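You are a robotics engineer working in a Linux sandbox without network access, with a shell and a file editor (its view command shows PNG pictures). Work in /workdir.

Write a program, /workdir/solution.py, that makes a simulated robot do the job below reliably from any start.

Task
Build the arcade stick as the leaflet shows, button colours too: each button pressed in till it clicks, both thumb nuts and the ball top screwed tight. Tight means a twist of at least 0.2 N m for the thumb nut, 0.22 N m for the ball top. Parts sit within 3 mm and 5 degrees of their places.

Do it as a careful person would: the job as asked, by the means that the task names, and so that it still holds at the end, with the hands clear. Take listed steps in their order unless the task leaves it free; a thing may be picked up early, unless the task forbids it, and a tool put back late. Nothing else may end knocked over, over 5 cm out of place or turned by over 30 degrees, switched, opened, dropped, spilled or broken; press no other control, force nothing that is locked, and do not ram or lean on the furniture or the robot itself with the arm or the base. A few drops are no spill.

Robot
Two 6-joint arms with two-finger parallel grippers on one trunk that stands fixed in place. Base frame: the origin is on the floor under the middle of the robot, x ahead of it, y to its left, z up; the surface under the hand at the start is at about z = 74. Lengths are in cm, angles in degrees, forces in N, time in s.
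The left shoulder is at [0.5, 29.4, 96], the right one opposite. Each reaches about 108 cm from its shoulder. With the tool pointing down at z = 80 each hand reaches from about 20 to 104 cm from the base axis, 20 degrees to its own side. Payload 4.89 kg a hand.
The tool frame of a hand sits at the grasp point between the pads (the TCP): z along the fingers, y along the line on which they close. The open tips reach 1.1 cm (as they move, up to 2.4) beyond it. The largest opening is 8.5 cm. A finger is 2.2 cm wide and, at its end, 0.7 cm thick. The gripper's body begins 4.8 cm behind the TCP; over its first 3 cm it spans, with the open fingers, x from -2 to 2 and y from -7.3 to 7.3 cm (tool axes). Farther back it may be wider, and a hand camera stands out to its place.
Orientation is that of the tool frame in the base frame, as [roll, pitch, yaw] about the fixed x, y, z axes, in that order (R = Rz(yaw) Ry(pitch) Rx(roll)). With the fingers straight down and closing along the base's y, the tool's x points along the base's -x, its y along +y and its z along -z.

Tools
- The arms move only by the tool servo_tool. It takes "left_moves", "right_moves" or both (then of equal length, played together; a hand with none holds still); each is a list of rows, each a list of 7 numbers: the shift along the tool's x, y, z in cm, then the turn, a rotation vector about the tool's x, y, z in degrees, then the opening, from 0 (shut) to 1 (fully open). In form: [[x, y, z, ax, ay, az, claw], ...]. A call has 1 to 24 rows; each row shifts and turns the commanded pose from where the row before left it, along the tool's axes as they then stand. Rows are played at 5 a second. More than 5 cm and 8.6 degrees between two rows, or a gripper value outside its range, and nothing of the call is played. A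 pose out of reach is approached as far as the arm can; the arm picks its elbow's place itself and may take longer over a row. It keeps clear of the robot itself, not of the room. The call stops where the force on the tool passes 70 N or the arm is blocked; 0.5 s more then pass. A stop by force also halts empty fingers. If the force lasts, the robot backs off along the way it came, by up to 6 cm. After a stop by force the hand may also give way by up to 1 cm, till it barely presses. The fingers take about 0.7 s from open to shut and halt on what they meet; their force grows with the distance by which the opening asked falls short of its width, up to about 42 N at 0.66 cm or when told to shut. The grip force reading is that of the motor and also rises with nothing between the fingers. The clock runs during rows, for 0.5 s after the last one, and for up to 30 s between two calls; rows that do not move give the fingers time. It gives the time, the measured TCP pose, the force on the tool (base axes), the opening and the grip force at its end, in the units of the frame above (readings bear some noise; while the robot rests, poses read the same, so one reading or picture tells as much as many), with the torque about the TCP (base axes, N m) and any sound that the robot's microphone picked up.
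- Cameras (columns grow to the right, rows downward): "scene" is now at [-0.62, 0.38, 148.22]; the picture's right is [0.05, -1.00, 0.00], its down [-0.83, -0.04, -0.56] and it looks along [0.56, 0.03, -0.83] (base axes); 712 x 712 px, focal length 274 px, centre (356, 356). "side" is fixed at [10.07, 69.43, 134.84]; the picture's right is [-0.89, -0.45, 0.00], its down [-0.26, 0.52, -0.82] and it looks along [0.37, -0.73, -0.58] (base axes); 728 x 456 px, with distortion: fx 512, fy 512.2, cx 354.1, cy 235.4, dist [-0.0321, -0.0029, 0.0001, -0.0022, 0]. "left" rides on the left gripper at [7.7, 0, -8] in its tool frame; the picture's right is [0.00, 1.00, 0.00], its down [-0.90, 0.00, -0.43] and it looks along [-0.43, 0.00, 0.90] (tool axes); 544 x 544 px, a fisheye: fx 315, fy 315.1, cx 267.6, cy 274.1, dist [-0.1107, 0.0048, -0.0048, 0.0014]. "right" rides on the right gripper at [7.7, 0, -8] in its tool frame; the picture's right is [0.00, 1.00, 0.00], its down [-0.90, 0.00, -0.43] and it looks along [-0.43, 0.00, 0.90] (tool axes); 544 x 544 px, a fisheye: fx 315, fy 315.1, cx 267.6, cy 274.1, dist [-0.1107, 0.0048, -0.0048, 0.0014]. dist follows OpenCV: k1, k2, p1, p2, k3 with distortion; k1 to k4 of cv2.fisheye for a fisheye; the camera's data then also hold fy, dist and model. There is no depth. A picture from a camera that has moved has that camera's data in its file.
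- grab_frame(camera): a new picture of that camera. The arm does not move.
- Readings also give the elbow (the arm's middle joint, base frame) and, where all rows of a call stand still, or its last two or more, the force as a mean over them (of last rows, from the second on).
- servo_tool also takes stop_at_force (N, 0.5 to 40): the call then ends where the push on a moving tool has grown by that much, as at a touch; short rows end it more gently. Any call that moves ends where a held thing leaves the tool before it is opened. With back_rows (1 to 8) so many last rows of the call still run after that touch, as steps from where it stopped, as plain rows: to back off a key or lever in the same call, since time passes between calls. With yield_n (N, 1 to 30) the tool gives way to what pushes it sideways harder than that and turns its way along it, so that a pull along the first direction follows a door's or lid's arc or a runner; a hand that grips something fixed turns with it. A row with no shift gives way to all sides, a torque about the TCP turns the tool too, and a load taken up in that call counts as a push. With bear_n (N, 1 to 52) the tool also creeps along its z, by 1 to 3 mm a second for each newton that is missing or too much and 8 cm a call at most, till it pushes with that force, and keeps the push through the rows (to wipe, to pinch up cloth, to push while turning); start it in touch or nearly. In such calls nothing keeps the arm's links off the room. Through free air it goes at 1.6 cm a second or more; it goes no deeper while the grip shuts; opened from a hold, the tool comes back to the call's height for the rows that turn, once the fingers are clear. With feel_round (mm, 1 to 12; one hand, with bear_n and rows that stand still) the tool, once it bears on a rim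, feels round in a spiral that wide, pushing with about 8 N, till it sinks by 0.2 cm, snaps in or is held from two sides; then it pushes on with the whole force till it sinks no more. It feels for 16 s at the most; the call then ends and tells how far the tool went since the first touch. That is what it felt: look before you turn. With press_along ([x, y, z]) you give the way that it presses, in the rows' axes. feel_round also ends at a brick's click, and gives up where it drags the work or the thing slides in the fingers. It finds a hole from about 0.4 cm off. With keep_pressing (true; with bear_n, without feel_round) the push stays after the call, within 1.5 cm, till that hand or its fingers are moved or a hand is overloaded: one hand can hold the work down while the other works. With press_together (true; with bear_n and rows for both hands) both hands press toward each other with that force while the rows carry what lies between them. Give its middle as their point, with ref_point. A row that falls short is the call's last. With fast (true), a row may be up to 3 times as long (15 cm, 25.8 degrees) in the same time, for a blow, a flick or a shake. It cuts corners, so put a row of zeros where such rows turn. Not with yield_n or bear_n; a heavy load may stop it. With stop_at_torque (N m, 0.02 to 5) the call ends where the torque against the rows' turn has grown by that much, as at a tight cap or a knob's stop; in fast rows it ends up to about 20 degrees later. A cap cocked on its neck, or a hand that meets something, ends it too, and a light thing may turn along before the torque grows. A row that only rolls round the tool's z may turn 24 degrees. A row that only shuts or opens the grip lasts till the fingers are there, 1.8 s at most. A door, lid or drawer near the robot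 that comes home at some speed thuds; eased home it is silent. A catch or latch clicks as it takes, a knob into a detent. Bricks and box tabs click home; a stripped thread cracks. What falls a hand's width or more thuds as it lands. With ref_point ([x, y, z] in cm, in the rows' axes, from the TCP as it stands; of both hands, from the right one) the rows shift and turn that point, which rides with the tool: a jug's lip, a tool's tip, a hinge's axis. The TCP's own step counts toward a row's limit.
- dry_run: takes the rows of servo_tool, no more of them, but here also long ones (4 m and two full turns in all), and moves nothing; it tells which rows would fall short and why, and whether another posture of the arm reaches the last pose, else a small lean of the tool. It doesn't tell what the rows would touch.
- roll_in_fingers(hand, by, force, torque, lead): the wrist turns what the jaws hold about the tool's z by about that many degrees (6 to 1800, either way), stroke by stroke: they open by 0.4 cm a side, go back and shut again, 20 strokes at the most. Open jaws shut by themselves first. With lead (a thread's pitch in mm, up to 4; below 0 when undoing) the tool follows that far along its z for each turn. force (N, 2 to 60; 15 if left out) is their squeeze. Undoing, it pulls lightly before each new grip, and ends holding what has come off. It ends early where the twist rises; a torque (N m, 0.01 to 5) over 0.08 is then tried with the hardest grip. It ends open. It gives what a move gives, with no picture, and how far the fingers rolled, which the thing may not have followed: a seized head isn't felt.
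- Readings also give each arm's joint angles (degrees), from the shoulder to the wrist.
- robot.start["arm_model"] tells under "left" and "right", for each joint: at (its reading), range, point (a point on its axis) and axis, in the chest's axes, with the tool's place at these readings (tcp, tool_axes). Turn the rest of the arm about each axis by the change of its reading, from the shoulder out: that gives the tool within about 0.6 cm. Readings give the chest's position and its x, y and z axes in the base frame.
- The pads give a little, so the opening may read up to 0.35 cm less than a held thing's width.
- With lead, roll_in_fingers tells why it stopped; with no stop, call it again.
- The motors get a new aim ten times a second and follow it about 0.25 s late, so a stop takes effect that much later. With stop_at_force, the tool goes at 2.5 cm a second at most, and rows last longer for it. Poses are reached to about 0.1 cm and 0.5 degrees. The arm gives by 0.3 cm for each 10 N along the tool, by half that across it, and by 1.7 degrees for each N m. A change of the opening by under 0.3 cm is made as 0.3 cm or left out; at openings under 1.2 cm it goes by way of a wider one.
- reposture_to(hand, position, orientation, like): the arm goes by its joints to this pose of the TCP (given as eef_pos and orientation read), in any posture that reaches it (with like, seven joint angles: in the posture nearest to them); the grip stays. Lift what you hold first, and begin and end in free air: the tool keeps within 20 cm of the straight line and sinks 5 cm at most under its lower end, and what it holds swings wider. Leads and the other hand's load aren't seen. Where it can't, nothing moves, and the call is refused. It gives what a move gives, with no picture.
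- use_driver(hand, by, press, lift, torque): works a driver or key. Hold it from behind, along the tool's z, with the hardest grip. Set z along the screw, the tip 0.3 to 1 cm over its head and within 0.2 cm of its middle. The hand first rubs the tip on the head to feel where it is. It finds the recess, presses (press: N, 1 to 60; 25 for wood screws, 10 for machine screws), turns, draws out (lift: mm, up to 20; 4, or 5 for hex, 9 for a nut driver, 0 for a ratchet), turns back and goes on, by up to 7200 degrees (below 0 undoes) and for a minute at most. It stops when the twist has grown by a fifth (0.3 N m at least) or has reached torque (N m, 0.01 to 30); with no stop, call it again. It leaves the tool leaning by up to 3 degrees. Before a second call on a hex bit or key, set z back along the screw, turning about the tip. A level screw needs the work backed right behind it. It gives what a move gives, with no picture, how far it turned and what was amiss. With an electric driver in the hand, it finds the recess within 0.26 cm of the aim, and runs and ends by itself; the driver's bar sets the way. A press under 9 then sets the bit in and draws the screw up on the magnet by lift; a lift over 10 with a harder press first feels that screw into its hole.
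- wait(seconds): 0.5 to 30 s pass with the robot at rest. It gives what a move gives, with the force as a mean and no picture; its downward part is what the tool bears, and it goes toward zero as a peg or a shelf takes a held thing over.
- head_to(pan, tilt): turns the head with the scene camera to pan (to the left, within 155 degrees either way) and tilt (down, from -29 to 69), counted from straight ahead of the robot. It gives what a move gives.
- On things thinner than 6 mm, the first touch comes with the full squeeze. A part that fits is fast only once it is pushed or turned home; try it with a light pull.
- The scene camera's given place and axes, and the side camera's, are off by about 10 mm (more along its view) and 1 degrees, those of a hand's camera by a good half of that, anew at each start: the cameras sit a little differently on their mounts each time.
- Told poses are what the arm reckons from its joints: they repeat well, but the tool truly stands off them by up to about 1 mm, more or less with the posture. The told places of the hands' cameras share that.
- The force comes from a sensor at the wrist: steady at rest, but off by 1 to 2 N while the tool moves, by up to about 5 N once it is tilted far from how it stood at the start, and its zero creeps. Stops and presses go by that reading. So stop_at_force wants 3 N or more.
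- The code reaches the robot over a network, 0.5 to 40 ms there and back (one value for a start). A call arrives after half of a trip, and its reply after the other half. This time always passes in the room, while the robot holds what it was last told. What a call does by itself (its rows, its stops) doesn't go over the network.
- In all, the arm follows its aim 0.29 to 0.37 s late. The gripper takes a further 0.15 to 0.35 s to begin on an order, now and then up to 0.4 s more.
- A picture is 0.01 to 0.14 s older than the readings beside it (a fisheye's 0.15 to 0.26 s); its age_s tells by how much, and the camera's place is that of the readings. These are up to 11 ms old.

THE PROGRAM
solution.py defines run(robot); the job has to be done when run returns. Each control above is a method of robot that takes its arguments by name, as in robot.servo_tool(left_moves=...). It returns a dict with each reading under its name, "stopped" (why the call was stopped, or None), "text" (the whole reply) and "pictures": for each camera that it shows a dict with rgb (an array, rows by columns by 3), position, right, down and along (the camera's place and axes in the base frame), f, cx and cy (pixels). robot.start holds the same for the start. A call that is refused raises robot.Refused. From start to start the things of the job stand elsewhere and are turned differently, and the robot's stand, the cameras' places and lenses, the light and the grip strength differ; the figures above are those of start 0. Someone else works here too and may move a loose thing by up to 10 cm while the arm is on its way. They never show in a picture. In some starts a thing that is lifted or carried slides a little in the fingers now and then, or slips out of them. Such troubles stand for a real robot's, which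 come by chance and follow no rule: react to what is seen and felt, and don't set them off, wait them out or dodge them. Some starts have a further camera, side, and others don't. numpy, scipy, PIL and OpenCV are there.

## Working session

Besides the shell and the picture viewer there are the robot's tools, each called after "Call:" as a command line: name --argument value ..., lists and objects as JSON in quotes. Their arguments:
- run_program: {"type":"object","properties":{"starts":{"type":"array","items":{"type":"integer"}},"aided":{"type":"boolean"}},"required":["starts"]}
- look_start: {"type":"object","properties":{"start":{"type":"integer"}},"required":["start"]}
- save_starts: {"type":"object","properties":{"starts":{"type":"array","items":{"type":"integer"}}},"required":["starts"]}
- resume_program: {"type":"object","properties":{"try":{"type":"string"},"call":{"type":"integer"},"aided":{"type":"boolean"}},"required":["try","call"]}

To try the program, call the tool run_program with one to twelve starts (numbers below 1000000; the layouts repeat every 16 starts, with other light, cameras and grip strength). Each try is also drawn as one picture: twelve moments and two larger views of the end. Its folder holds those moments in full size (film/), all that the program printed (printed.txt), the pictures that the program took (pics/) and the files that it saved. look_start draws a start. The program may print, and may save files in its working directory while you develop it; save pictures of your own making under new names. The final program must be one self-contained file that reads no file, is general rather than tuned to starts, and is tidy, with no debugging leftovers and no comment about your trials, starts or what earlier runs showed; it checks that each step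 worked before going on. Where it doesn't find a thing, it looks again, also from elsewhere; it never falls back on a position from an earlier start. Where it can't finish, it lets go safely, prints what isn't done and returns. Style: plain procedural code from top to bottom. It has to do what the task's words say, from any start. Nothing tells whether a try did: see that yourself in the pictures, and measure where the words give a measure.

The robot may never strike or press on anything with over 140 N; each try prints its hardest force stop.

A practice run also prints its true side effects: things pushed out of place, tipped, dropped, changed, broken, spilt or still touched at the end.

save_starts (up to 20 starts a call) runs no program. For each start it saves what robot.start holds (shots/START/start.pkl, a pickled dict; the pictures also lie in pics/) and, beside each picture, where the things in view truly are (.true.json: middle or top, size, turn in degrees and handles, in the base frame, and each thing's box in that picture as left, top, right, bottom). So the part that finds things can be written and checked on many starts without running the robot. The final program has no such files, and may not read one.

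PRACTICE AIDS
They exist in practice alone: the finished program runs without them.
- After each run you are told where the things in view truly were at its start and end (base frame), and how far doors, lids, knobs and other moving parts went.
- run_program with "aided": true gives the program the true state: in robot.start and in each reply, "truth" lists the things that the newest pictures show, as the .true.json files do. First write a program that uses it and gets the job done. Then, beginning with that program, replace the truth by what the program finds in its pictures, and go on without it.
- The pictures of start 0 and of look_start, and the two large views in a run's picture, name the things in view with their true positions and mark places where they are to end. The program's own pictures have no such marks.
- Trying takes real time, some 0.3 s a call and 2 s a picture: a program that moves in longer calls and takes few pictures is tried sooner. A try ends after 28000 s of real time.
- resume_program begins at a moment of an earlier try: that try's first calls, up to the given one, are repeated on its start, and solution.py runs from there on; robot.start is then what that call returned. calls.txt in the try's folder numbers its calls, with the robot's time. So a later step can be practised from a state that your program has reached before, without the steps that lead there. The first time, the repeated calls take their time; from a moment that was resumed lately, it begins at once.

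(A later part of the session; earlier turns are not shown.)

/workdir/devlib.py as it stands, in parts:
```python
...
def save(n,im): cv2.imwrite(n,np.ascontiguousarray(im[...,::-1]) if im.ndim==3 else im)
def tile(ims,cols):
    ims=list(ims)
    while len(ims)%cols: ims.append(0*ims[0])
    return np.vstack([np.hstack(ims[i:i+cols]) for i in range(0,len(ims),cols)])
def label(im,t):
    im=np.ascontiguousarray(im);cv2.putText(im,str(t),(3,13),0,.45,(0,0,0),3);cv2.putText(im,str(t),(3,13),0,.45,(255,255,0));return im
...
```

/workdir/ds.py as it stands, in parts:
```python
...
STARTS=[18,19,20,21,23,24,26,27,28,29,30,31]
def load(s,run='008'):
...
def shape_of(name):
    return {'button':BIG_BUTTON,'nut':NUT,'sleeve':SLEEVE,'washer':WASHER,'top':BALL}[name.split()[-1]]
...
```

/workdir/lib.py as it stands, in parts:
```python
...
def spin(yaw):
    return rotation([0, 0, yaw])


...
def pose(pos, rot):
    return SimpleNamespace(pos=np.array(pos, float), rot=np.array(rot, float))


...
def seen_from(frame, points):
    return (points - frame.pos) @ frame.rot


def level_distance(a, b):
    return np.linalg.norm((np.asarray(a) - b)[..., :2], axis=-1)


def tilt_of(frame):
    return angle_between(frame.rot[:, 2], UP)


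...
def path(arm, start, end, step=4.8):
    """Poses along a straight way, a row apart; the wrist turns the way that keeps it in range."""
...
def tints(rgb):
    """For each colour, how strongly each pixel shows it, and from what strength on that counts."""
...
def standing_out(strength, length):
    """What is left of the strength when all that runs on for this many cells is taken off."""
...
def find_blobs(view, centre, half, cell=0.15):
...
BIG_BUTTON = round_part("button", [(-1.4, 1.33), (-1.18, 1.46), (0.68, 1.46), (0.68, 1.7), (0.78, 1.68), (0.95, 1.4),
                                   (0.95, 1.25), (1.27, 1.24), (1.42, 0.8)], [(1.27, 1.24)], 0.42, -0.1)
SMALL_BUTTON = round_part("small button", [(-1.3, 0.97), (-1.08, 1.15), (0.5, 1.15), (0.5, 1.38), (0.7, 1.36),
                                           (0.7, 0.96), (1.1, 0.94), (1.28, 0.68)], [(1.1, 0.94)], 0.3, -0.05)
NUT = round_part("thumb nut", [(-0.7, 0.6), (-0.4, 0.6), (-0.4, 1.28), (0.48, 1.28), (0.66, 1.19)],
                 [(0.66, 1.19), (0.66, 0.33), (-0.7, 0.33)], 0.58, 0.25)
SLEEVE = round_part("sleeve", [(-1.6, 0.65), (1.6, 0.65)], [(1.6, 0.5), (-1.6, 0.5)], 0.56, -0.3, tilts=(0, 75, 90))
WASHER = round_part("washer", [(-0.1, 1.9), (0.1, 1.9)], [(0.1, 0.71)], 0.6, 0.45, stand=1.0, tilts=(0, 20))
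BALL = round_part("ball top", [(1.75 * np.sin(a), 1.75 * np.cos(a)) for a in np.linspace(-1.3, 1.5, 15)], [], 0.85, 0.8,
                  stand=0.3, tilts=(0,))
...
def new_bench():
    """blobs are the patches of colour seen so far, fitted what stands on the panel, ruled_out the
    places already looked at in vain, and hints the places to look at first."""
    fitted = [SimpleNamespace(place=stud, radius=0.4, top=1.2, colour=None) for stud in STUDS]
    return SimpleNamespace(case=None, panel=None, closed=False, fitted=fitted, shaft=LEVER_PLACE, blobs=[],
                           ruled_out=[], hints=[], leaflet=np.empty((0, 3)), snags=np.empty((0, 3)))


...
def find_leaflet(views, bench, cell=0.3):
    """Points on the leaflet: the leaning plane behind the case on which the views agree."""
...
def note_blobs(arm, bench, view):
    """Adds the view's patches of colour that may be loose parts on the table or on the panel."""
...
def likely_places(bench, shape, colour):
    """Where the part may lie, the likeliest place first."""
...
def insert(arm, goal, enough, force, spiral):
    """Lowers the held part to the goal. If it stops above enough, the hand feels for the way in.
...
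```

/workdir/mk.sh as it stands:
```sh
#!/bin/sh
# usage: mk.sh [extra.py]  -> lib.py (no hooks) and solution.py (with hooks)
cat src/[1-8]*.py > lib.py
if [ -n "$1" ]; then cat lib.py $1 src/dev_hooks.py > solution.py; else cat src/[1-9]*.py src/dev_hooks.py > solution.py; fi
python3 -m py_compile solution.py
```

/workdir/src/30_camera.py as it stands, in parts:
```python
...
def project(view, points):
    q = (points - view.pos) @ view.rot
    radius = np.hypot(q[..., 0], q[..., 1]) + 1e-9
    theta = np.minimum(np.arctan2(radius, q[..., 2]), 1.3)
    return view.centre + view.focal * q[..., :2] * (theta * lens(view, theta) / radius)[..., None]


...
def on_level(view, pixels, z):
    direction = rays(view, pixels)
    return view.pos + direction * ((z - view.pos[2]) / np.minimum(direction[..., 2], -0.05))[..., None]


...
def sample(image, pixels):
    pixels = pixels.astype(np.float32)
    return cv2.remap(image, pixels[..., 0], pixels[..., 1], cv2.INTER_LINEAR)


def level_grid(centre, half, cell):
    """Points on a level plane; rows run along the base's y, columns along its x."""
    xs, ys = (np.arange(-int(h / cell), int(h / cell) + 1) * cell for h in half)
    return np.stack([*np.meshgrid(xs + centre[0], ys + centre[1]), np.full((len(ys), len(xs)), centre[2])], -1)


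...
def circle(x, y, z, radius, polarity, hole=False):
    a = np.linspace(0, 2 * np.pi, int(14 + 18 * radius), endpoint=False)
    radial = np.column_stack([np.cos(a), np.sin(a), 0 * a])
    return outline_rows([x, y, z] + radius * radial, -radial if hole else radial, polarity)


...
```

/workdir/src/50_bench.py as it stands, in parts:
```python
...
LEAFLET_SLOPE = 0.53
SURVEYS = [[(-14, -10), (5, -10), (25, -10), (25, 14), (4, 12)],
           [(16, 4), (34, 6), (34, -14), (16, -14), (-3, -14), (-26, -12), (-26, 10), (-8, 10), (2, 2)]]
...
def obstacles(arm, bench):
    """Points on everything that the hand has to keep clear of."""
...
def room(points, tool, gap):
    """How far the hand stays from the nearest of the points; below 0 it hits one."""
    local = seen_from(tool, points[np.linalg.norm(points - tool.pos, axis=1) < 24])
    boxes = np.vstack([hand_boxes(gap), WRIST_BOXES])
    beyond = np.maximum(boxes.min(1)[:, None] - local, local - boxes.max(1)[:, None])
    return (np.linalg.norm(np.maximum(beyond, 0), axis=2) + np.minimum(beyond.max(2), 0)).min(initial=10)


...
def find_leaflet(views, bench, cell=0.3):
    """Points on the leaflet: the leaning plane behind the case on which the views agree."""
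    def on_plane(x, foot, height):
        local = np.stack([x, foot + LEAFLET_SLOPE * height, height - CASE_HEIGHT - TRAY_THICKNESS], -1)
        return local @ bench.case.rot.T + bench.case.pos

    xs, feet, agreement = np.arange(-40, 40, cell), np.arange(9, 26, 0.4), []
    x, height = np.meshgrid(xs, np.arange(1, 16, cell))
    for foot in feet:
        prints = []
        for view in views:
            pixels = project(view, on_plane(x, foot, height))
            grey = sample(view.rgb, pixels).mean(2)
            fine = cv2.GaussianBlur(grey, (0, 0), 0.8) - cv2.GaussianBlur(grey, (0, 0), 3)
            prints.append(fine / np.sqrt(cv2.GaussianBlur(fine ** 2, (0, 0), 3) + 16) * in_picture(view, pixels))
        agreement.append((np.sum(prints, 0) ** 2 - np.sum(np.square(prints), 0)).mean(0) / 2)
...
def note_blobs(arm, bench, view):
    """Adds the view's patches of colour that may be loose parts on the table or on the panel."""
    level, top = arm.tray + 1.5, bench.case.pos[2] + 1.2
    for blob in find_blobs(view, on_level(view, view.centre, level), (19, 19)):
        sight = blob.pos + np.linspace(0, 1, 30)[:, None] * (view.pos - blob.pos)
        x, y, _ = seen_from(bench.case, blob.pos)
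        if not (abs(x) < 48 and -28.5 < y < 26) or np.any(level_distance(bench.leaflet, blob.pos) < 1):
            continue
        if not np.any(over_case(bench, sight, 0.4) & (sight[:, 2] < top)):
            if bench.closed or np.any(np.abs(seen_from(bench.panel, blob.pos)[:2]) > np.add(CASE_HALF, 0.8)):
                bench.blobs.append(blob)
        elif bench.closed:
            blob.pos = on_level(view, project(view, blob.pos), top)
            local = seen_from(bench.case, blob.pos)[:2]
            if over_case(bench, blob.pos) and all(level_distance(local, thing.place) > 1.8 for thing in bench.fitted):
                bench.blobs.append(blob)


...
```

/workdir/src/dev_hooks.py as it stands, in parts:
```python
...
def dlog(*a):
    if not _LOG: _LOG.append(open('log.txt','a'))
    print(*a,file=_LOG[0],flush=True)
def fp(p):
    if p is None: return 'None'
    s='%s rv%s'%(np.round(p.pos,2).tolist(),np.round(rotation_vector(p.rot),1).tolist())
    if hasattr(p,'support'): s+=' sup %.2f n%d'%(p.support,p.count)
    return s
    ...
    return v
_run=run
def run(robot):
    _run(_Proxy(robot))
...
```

```bash
cd /workdir && cat > tmp/t3.py <<'E'
import sys,time; sys.path.insert(0,'.')
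from ds import *
cv2.setNumThreads(1)
R=pickle.load(open('tmp/c1.pk','rb'))+pickle.load(open('tmp/c2.pk','rb'))
for s in map(int,sys.argv[1:]):
    D=load(s);V=D.V
    T={}
    for v in V.values():
        if v.id>=23 and v.id<=27 or v.id==1:
            for t in v.truth or []: T[(t['name'],tuple(np.round(t['centre'][:2])))]=t
    things=[]
    for t in T.values():
        n=t['name']
        if 'panel' in n: panel=pose([*t['centre'][:2],76.8],spin(t['yaw']-0)); continue
        if 'board' in n or 'unit' in n: continue
        col='red' if 'ball' in n else 'yellow' if 'nut' in n else 'black' if n.split()[-1] in('sleeve','washer') else n.split()[0]
        things.append((shape_of(n),col,np.array(t['centre'])))
    for (s_,k,t,fs) in R:
        f=fs[0]
        if s_==s and t is None and f.shape=='small button' and f.score>0 and all(level_distance(f.pos,x[2])>1 for x in things): things.append((SMALL_BUTTON,f.colour,f.pos))
    b=new_bench();b.case=D.case;b.panel=panel
    arm=SimpleNamespace(tray=74.6)
    vs=[ld(V[i]) for i in range(23,28)]
    t0=time.time()
    b.leaflet=find_leaflet(vs,b); t1=time.time()
    for v in vs: note_blobs(arm,b,v)
    L=seen_from(b.case,b.leaflet[[0,-1]])
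    print(s,'blobs',len(b.blobs),'leaflet',L.round(1).tolist(),'%.1f %.1fs'%(t1-t0,time.time()-t1))
    out=[]
    for shape,col in [(NUT,'yellow'),(SMALL_BUTTON,'white'),(SMALL_BUTTON,'black'),(BIG_BUTTON,'blue'),(BIG_BUTTON,'red'),(BIG_BUTTON,'yellow'),(BIG_BUTTON,'green'),(SLEEVE,'black'),(WASHER,'black'),(BALL,'red')]:
        P=[]
        for p in likely_places(b,shape,col):
            if all(level_distance(p,q)>1.7 for q in P): P.append(p)
        r=''
        for p in P[:8]:
            hit=[x for x in things if level_distance(x[2],p)<1.6]
            r+='.' if not hit else 'O' if hit[0][0] is shape and hit[0][1]==col else 'x'
        out.append('%s-%s %s/%d'%(col[:3],shape.name[:3],r,sum(x[0] is shape and x[1]==col for x in things)))
    print('   ',' '.join(out),flush=True)
E
export OMP_NUM_THREADS=1; (python3 tmp/t3.py 18 19 20 21 23 24 > tmp/o1 2>&1 & python3 tmp/t3.py 26 27 28 29 30 31 > tmp/o2 2>&1; wait); cat tmp/o1 tmp/o2
```

```text
18 blobs 80 leaflet [[27.0, 16.7, -5.3], [-18.6, 30.2, 21.9]] 0.8 0.6s
    yel-thu OO..x..x/2 whi-sma O.O....x/2 bla-sma Oxxxx.../1 blu-but OO./2 red-but OOx/2 yel-but OOxx/2 gre-but OO.../2 bla-sle .x.xO.../1 bla-was Oxxxxxx./1 red-bal xxO/1
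19 blobs 70 leaflet [[21.6, 12.4, -5.3], [-25.6, 33.4, 21.9]] 0.9 0.6s
    yel-thu OO.xx.xx/2 whi-sma OOxx.x../2 bla-sma Oxxx...x/1 blu-but OO./2 red-but OxO/2 yel-but OOx.x/2 gre-but OO../2 bla-sle O......./1 bla-was Oxx.xxxx/1 red-bal xOx/1
20 blobs 54 leaflet [[18.9, 13.0, -5.3], [-29.1, 29.4, 21.9]] 1.0 0.6s
    yel-thu OO.....x/2 whi-sma .O..O.../2 bla-sma Ox..xx../1 blu-but OO./2 red-but OOx/2 yel-but OOxx/2 gre-but OO./2 bla-sle Ox....../1 bla-was Oxxx..../1 red-bal xxO/1
21 blobs 74 leaflet [[17.7, 14.0, -5.3], [-30.3, 32.2, 21.9]] 1.0 0.7s
    yel-thu OOx...xx/2 whi-sma Ox.Ox.../2 bla-sma Oxx.x.../1 blu-but OO./2 red-but OOx/2 yel-but OxOx/2 gre-but OO.../2 bla-sle .O....../1 bla-was Oxxxxxx./1 red-bal xOx/1
23 blobs 79 leaflet [[17.4, 12.0, -5.3], [-28.2, 30.1, 21.9]] 1.0 0.7s
    yel-thu OO.xx.x./2 whi-sma Ox.Ox.../2 bla-sma Ox.xx..x/1 blu-but OO./2 red-but OxO/2 yel-but OxOx./2 gre-but OO.../2 bla-sle O......./1 bla-was Oxxxxxx./1 red-bal xOx/1
24 blobs 71 leaflet [[18.6, 16.5, -5.3], [-27.8, 27.2, 21.9]] 1.0 0.7s
    yel-thu OOx.x..x/2 whi-sma O.O....x/2 bla-sma Oxxx.xx./1 blu-but OO./2 red-but OxO/2 yel-but OOxx./2 gre-but OO.../2 bla-sle xO....../1 bla-was Oxxxxx../1 red-bal xOx/1
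26 blobs 72 leaflet [[21.3, 12.5, -5.3], [-25.9, 31.6, 21.9]] 0.9 0.6s
    yel-thu OO..x..x/2 whi-sma .O...x./2 bla-sma Oxxx..x./1 blu-but OO./2 red-but OxO/2 yel-but OOxx./2 gre-but OO../2 bla-sle O......./1 bla-was Oxxxx.xx/1 red-bal xOx/1
27 blobs 65 leaflet [[26.7, 18.6, -5.3], [-20.5, 27.4, 21.9]] 0.6 0.5s
    yel-thu OO.....x/2 whi-sma O....../2 bla-sma Oxx.x.x./1 blu-but OO./2 red-but OxOO/2 yel-but OOxx/2 gre-but OO../2 bla-sle O......./1 bla-was xOx.xxx./1 red-bal xOxx/1
28 blobs 72 leaflet [[23.1, 15.8, -5.3], [-24.9, 30.2, 21.9]] 0.9 0.7s
    yel-thu OOx..x.x/2 whi-sma O.xO..x./2 bla-sma Oxxx...x/1 blu-but OO./2 red-but OxO/2 yel-but OxOx./2 gre-but OO../2 bla-sle O......x/1 bla-was Oxx.xxx./1 red-bal xOx/1
29 blobs 81 leaflet [[35.1, 9.5, -5.3], [-16.9, 33.3, 21.9]] 0.9 0.7s
    yel-thu OO...x.x/2 whi-sma ...O..xO/2 bla-sma Ox.x..x./1 blu-but OO../2 red-but OxO/2 yel-but OxxO./2 gre-but O../2 bla-sle xx.O..../1 bla-was Oxx.xxxx/1 red-bal xOx/1
30 blobs 71 leaflet [[21.3, 15.5, -5.3], [-25.1, 27.1, 21.9]] 0.9 0.6s
    yel-thu OOx..x../2 whi-sma O....xO./2 bla-sma Oxx.x..x/1 blu-but OO./2 red-but OOx/2 yel-but OxOx/2 gre-but OO../2 bla-sle ...xO.../1 bla-was Oxxxxxx./1 red-bal xxO/1
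31 blobs 64 leaflet [[25.8, 15.5, -5.3], [-21.4, 29.0, 21.9]] 1.0 0.7s
    yel-thu OOx....x/2 whi-sma O.../2 bla-sma Oxx.x.../1 blu-but OOO./2 red-but OxO/2 yel-but OxOx./2 gre-but OO.../2 bla-sle O......./1 bla-was Oxxxx.../1 red-bal xOx/1
```

```bash
cd /workdir && cat > tmp/t4.py <<'E'
import sys,time; sys.path.insert(0,'.')
from ds import *
COL={'red':(255,0,0),'yellow':(255,255,0),'green':(0,255,0),'blue':(0,80,255),'white':(255,255,255),'grey':(0,255,255),'black':(255,0,255)}
ims=[]
for s in map(int,sys.argv[2].split(',')):
    D=load(s);V=D.V
    t=[t for t in V[1].truth if 'panel' in t['name']][0]
    b=new_bench();b.case=D.case;b.panel=pose([*t['centre'][:2],76.8],spin(t['yaw']))
    arm=SimpleNamespace(tray=74.6)
    vs=[ld(V[i]) for i in range(23,28)]
    b.leaflet=find_leaflet(vs,b)
    for i in map(int,sys.argv[1].split(',')):
        v=V[i];b.blobs=[];note_blobs(arm,b,v)
        im=v.rgb.copy()
        for x in b.blobs:
            c=project(v,x.pos);r=np.linalg.norm(project(v,x.pos+[0,x.radius+.3,0])-c)
            cv2.circle(im,tuple(c.astype(int).tolist()),int(r),COL[x.colour],1)
        ims.append(label(im[::-1,::-1],f'{s}/{i}'))
save('tmp/a.png',tile(ims,3))
E
OMP_NUM_THREADS=1 python3 tmp/t4.py 24,25,26 27,29,31
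```

```text
(no output)
```

View /workdir/tmp/a.png

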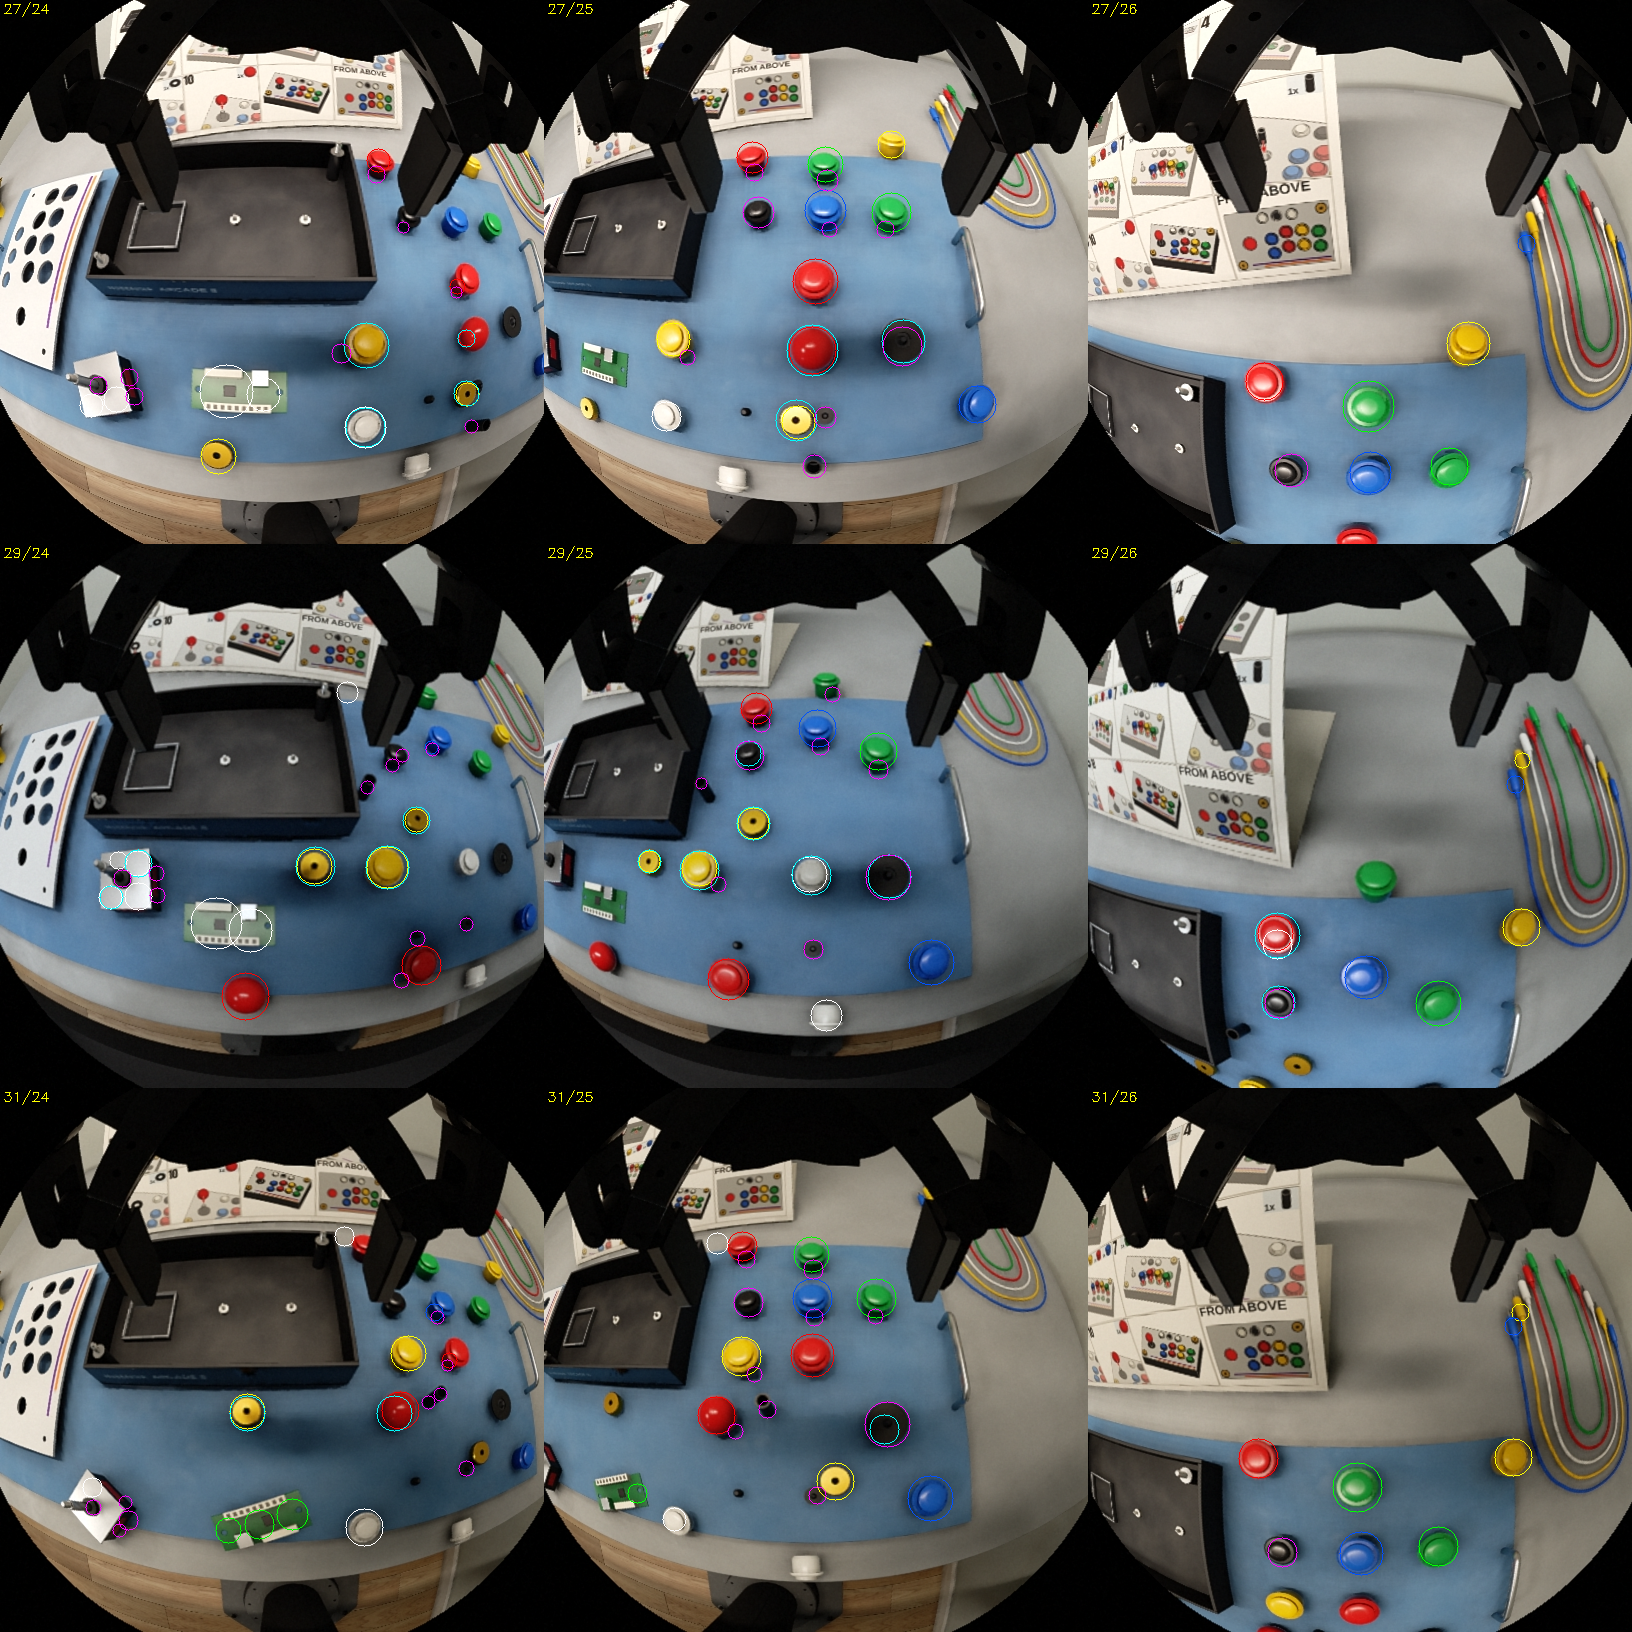

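```bash
cd /workdir && cat > tmp/t5.py <<'E'
import sys,time; sys.path.insert(0,'.')
from ds import *
R=pickle.load(open('tmp/c1.pk','rb'))+pickle.load(open('tmp/c2.pk','rb'))
rows=[]
for s in STARTS:
    D=load(s);V=D.V
    W=[]
    for (s_,k,t,fs) in R:
        f=fs[0]
        if s_==s and t is None and f.shape=='small button' and f.score>0 and f.colour=='white' and all(level_distance(f.pos,w)>1 for w in W): W.append(f.pos)
    print(s,[seen_from(D.case,w)[:2].round(0).tolist() for w in W])
    for w in W:
        u,v_,_=seen_from(D.case,w)
        if -22.5<v_<9: continue
        ims=[]
        for i in (24,25):
            v=ld(V[i]);g=level_grid(np.array([w[0],w[1],76.1]),(9,9),.15);px=project(v,g)
            im=cv2.GaussianBlur(sample(v.rgb,px),(0,0),.9)
            st=standing_out(tints(im)['white'][0],53)
            L=np.log(im.astype(np.float32).mean(2)+8)
            gr=np.hypot(cv2.Sobel(L,cv2.CV_32F,1,0),cv2.Sobel(L,cv2.CV_32F,0,1))/8
            g2=standing_out(gr,53)
            c=lambda a:cv2.resize(a[25:-25,25:-25],None,fx=2.5,fy=2.5,interpolation=cv2.INTER_NEAREST)
            ims+=[label(c(im),f'{s}/{i}')]+[c(np.dstack([a>t,a>t/2,a>t/4]).astype(np.uint8)*255) for a,t in((st,.14),(g2,.03))]
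        rows.append(np.hstack(ims))
save('tmp/a.png',np.vstack(rows))
E
OMP_NUM_THREADS=1 python3 tmp/t5.py
```

```text
18 [[19.0, -14.0], [11.0, -14.0]]
19 [[-1.0, -21.0], [16.0, 1.0]]
20 [[26.0, -15.0], [18.0, -12.0]]
21 [[16.0, -11.0], [18.0, -22.0]]
23 [[25.0, -12.0], [20.0, -14.0]]
24 [[17.0, -15.0], [23.0, -13.0]]
26 [[15.0, -12.0], [6.0, -25.0]]
27 [[17.0, -25.0], [12.0, -19.0]]
28 [[11.0, -12.0], [12.0, -22.0]]
29 [[25.0, -12.0], [26.0, -25.0]]
30 [[24.0, -14.0], [19.0, -22.0]]
31 [[24.0, -25.0], [13.0, -21.0]]
```

View /workdir/tmp/a.png

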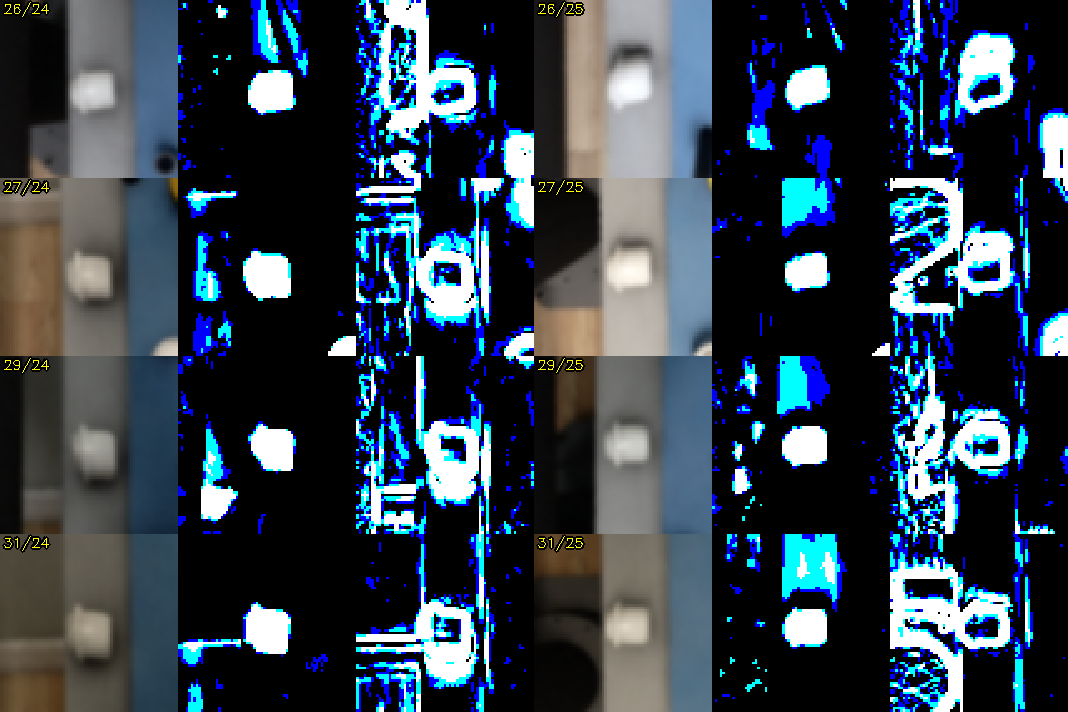

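```bash
cd /workdir && python3 - <<'E'
p='src/50_bench.py';s=open(p).read()
s=s.replace("SURVEYS = [[(-14, -10), (5, -10), (25, -10), (25, 14), (4, 12)],","SURVEYS = [[(-14, -13), (5, -13), (26, -13), (28, 11), (4, 12)],")
s=s.replace("np.arange(1, 16, cell)","np.arange(3.5, 17, cell)")
s=s.replace("find_blobs(view, on_level(view, view.centre, level), (19, 19))","find_blobs(view, np.array([*view.tool.pos[:2], level]), (21, 21))")
open(p,'w').write(s)
p='src/dev_hooks.py';s=open(p).read()
s=s.replace('''_run=run
''','''def _logged(name,fmt,skip=()):
    fn=globals()[name]
    def inner(*a,**k):
        caller=_sys._getframe(1).f_code.co_name
        t=_time.process_time(); r=fn(*a,**k)
        if caller not in skip: dlog('        =',name,'<'+caller,fmt(r,a),'%.1fs'%(_time.process_time()-t))
        return r
    globals()[name]=inner
_logged('recognise',lambda r,a:'want %s near %s: '%(a[3],np.round(a[1][:2],1))+('None' if r is None else '%s %s %s tilt %.0f'%(r.colour,r.shape.name,fp(r),tilt_of(r))))
_logged('find_flat',lambda r,a:a[1].name+' '+fp(r))
_logged('fit_flat',lambda r,a:a[1].name+' '+fp(r)+' d%s'%np.round(r.pos-a[2].pos,2).tolist(),('<listcomp>','find_flat'))
_logged('fit_edges',lambda r,a:fp(r)+' d%s'%np.round(r.pos-a[2].pos,2).tolist(),('<listcomp>','fit_flat','fit_round'))
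_logged('calibrate',lambda r,a:fp(r)+' mount %s'%np.round(a[0].mount,2).tolist())
_logged('choose_grip',lambda r,a:fp(r[0])+' gap %.1f room %.2f cost %.1f'%(r[1],room(obstacles(a[0],a[1]),*r),r[0].cost))
_logged('find_leaflet',lambda r,a:seen_from(a[1].case,r[[0,-1]]).round(1).tolist())
_logged('find_hole',lambda r,a:r)
_logged('work_spot',lambda r,a:r)
_logged('touch_height',lambda r,a:'%.2f off %.2f'%(r,r-a[1][2]))
_logged('insert',lambda r,a:'%.2f goal %.2f enough %.2f'%(r,a[1],a[2]))
_print=print
def print(*a):
    dlog('!!!!',*a); _print('[#%d]'%_N['call'],*a)
_run=run
''')
open(p,'w').write(s)
E
./mk.sh; export OMP_NUM_THREADS=1; (python3 tmp/t3.py 18 19 20 21 23 24 > tmp/o1 2>&1 & python3 tmp/t3.py 26 27 28 29 30 31 > tmp/o2 2>&1; wait); cat tmp/o1 tmp/o2
```

```text
18 blobs 93 leaflet [[25.5, 16.7, -5.3], [-20.1, 30.2, 21.9]] 0.9 0.8s
    yel-thu OO.x...x/2 whi-sma ..OO..../2 bla-sma O..xxx.x/1 blu-but OO./2 red-but OOx/2 yel-but OOxx./2 gre-but OO.../2 bla-sle ..xx.O../1 bla-was Oxxxxx.x/1 red-bal xxO/1
19 blobs 92 leaflet [[21.6, 12.4, -5.3], [-24.8, 33.3, 21.9]] 0.9 0.8s
    yel-thu xOOx..x./2 whi-sma OO..x.x./2 bla-sma Oxxxx.x./1 blu-but OO./2 red-but OxO/2 yel-but OOxx./2 gre-but OO.../2 bla-sle O......./1 bla-was Oxx.xxxx/1 red-bal xOx/1
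20 blobs 76 leaflet [[18.9, 13.0, -5.3], [-26.7, 29.3, 21.9]] 0.6 0.6s
    yel-thu OO.x..../2 whi-sma ...O..O./2 bla-sma Ox.x..../1 blu-but OO./2 red-but OOx/2 yel-but OOxx./2 gre-but OO.../2 bla-sle Ox....../1 bla-was Oxxx.x../1 red-bal xxO/1
21 blobs 91 leaflet [[18.3, 13.9, -5.3], [-27.3, 32.0, 21.9]] 0.7 0.5s
    yel-thu OOx.x..x/2 whi-sma .OOxx.../2 bla-sma Oxx.x.../1 blu-but OO./2 red-but OxO/2 yel-but OxxO./2 gre-but OO.../2 bla-sle O......./1 bla-was Oxxx.xxx/1 red-bal xOx/1
23 blobs 99 leaflet [[16.8, 12.1, -5.3], [-28.8, 30.1, 21.9]] 0.7 0.8s
    yel-thu OOx...x./2 whi-sma .O.O..xx/2 bla-sma Oxxxx.../1 blu-but OO./2 red-but OOx/2 yel-but OxOx./2 gre-but OO.../2 bla-sle O......./1 bla-was Oxxxxx.x/1 red-bal xxO/1
24 blobs 93 leaflet [[18.0, 16.8, -5.3], [-27.6, 27.6, 21.9]] 0.9 0.8s
    yel-thu OO.x.x.x/2 whi-sma OO...x../2 bla-sma Oxx.x.x./1 blu-but OO./2 red-but OOx/2 yel-but OOxx./2 gre-but OO..../2 bla-sle x....O../1 bla-was Oxxxx.../1 red-bal xxO/1
26 blobs 97 leaflet [[21.6, 12.4, -5.3], [-24.0, 31.4, 21.9]] 0.5 0.6s
    yel-thu OOxx.x../2 whi-sma OO..x.x./2 bla-sma Oxxxxxx./1 blu-but OO./2 red-but OOx/2 yel-but OxOx./2 gre-but OO.../2 bla-sle Ox....../1 bla-was Oxxxx.xx/1 red-bal xxO/1
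27 blobs 83 leaflet [[26.4, 18.4, -5.3], [-19.2, 28.3, 21.9]] 0.5 0.5s
    yel-thu OO...x../2 whi-sma .OO...../2 bla-sma Oxx.x.../1 blu-but OO./2 red-but OOx/2 yel-but OOxx../2 gre-but OO.../2 bla-sle .O....../1 bla-was Oxx.xxx./1 red-bal xxO/1
28 blobs 81 leaflet [[22.8, 15.3, -5.3], [-23.6, 30.7, 21.9]] 0.6 0.7s
    yel-thu OxOxx.../2 whi-sma O..xOx../2 bla-sma Oxxxxx../1 blu-but OO./2 red-but OOx/2 yel-but OxOx./2 gre-but OO.../2 bla-sle ..O....x/1 bla-was Oxx.xxx./1 red-bal xxO/1
29 blobs 97 leaflet [[22.5, 12.6, -5.3], [-23.1, 34.3, 21.9]] 0.7 0.5s
    yel-thu OOx.x.../2 whi-sma ..O.O.x./2 bla-sma Oxx.x.../1 blu-but OO./2 red-but OxO/2 yel-but OxxO./2 gre-but OO..O./2 bla-sle x......./1 bla-was Oxx.x.xx/1 red-bal xOx/1
30 blobs 87 leaflet [[19.8, 15.8, -5.3], [-25.8, 27.5, 21.9]] 0.7 0.6s
    yel-thu OOx...x./2 whi-sma O...O.xx/2 bla-sma Ox.x...x/1 blu-but OO./2 red-but OOx/2 yel-but OxOx./2 gre-but OO.../2 bla-sle .O.x..../1 bla-was Oxxx.xxx/1 red-bal xxO/1
31 blobs 76 leaflet [[25.5, 15.5, -5.3], [-20.1, 29.0, 21.9]] 0.8 0.8s
    yel-thu OO.x...x/2 whi-sma O..O../2 bla-sma Oxx.x.../1 blu-but OO/2 red-but OOx/2 yel-but OxxO./2 gre-but OO.../2 bla-sle O......./1 bla-was Oxxxx.../1 red-bal xxO/1
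```

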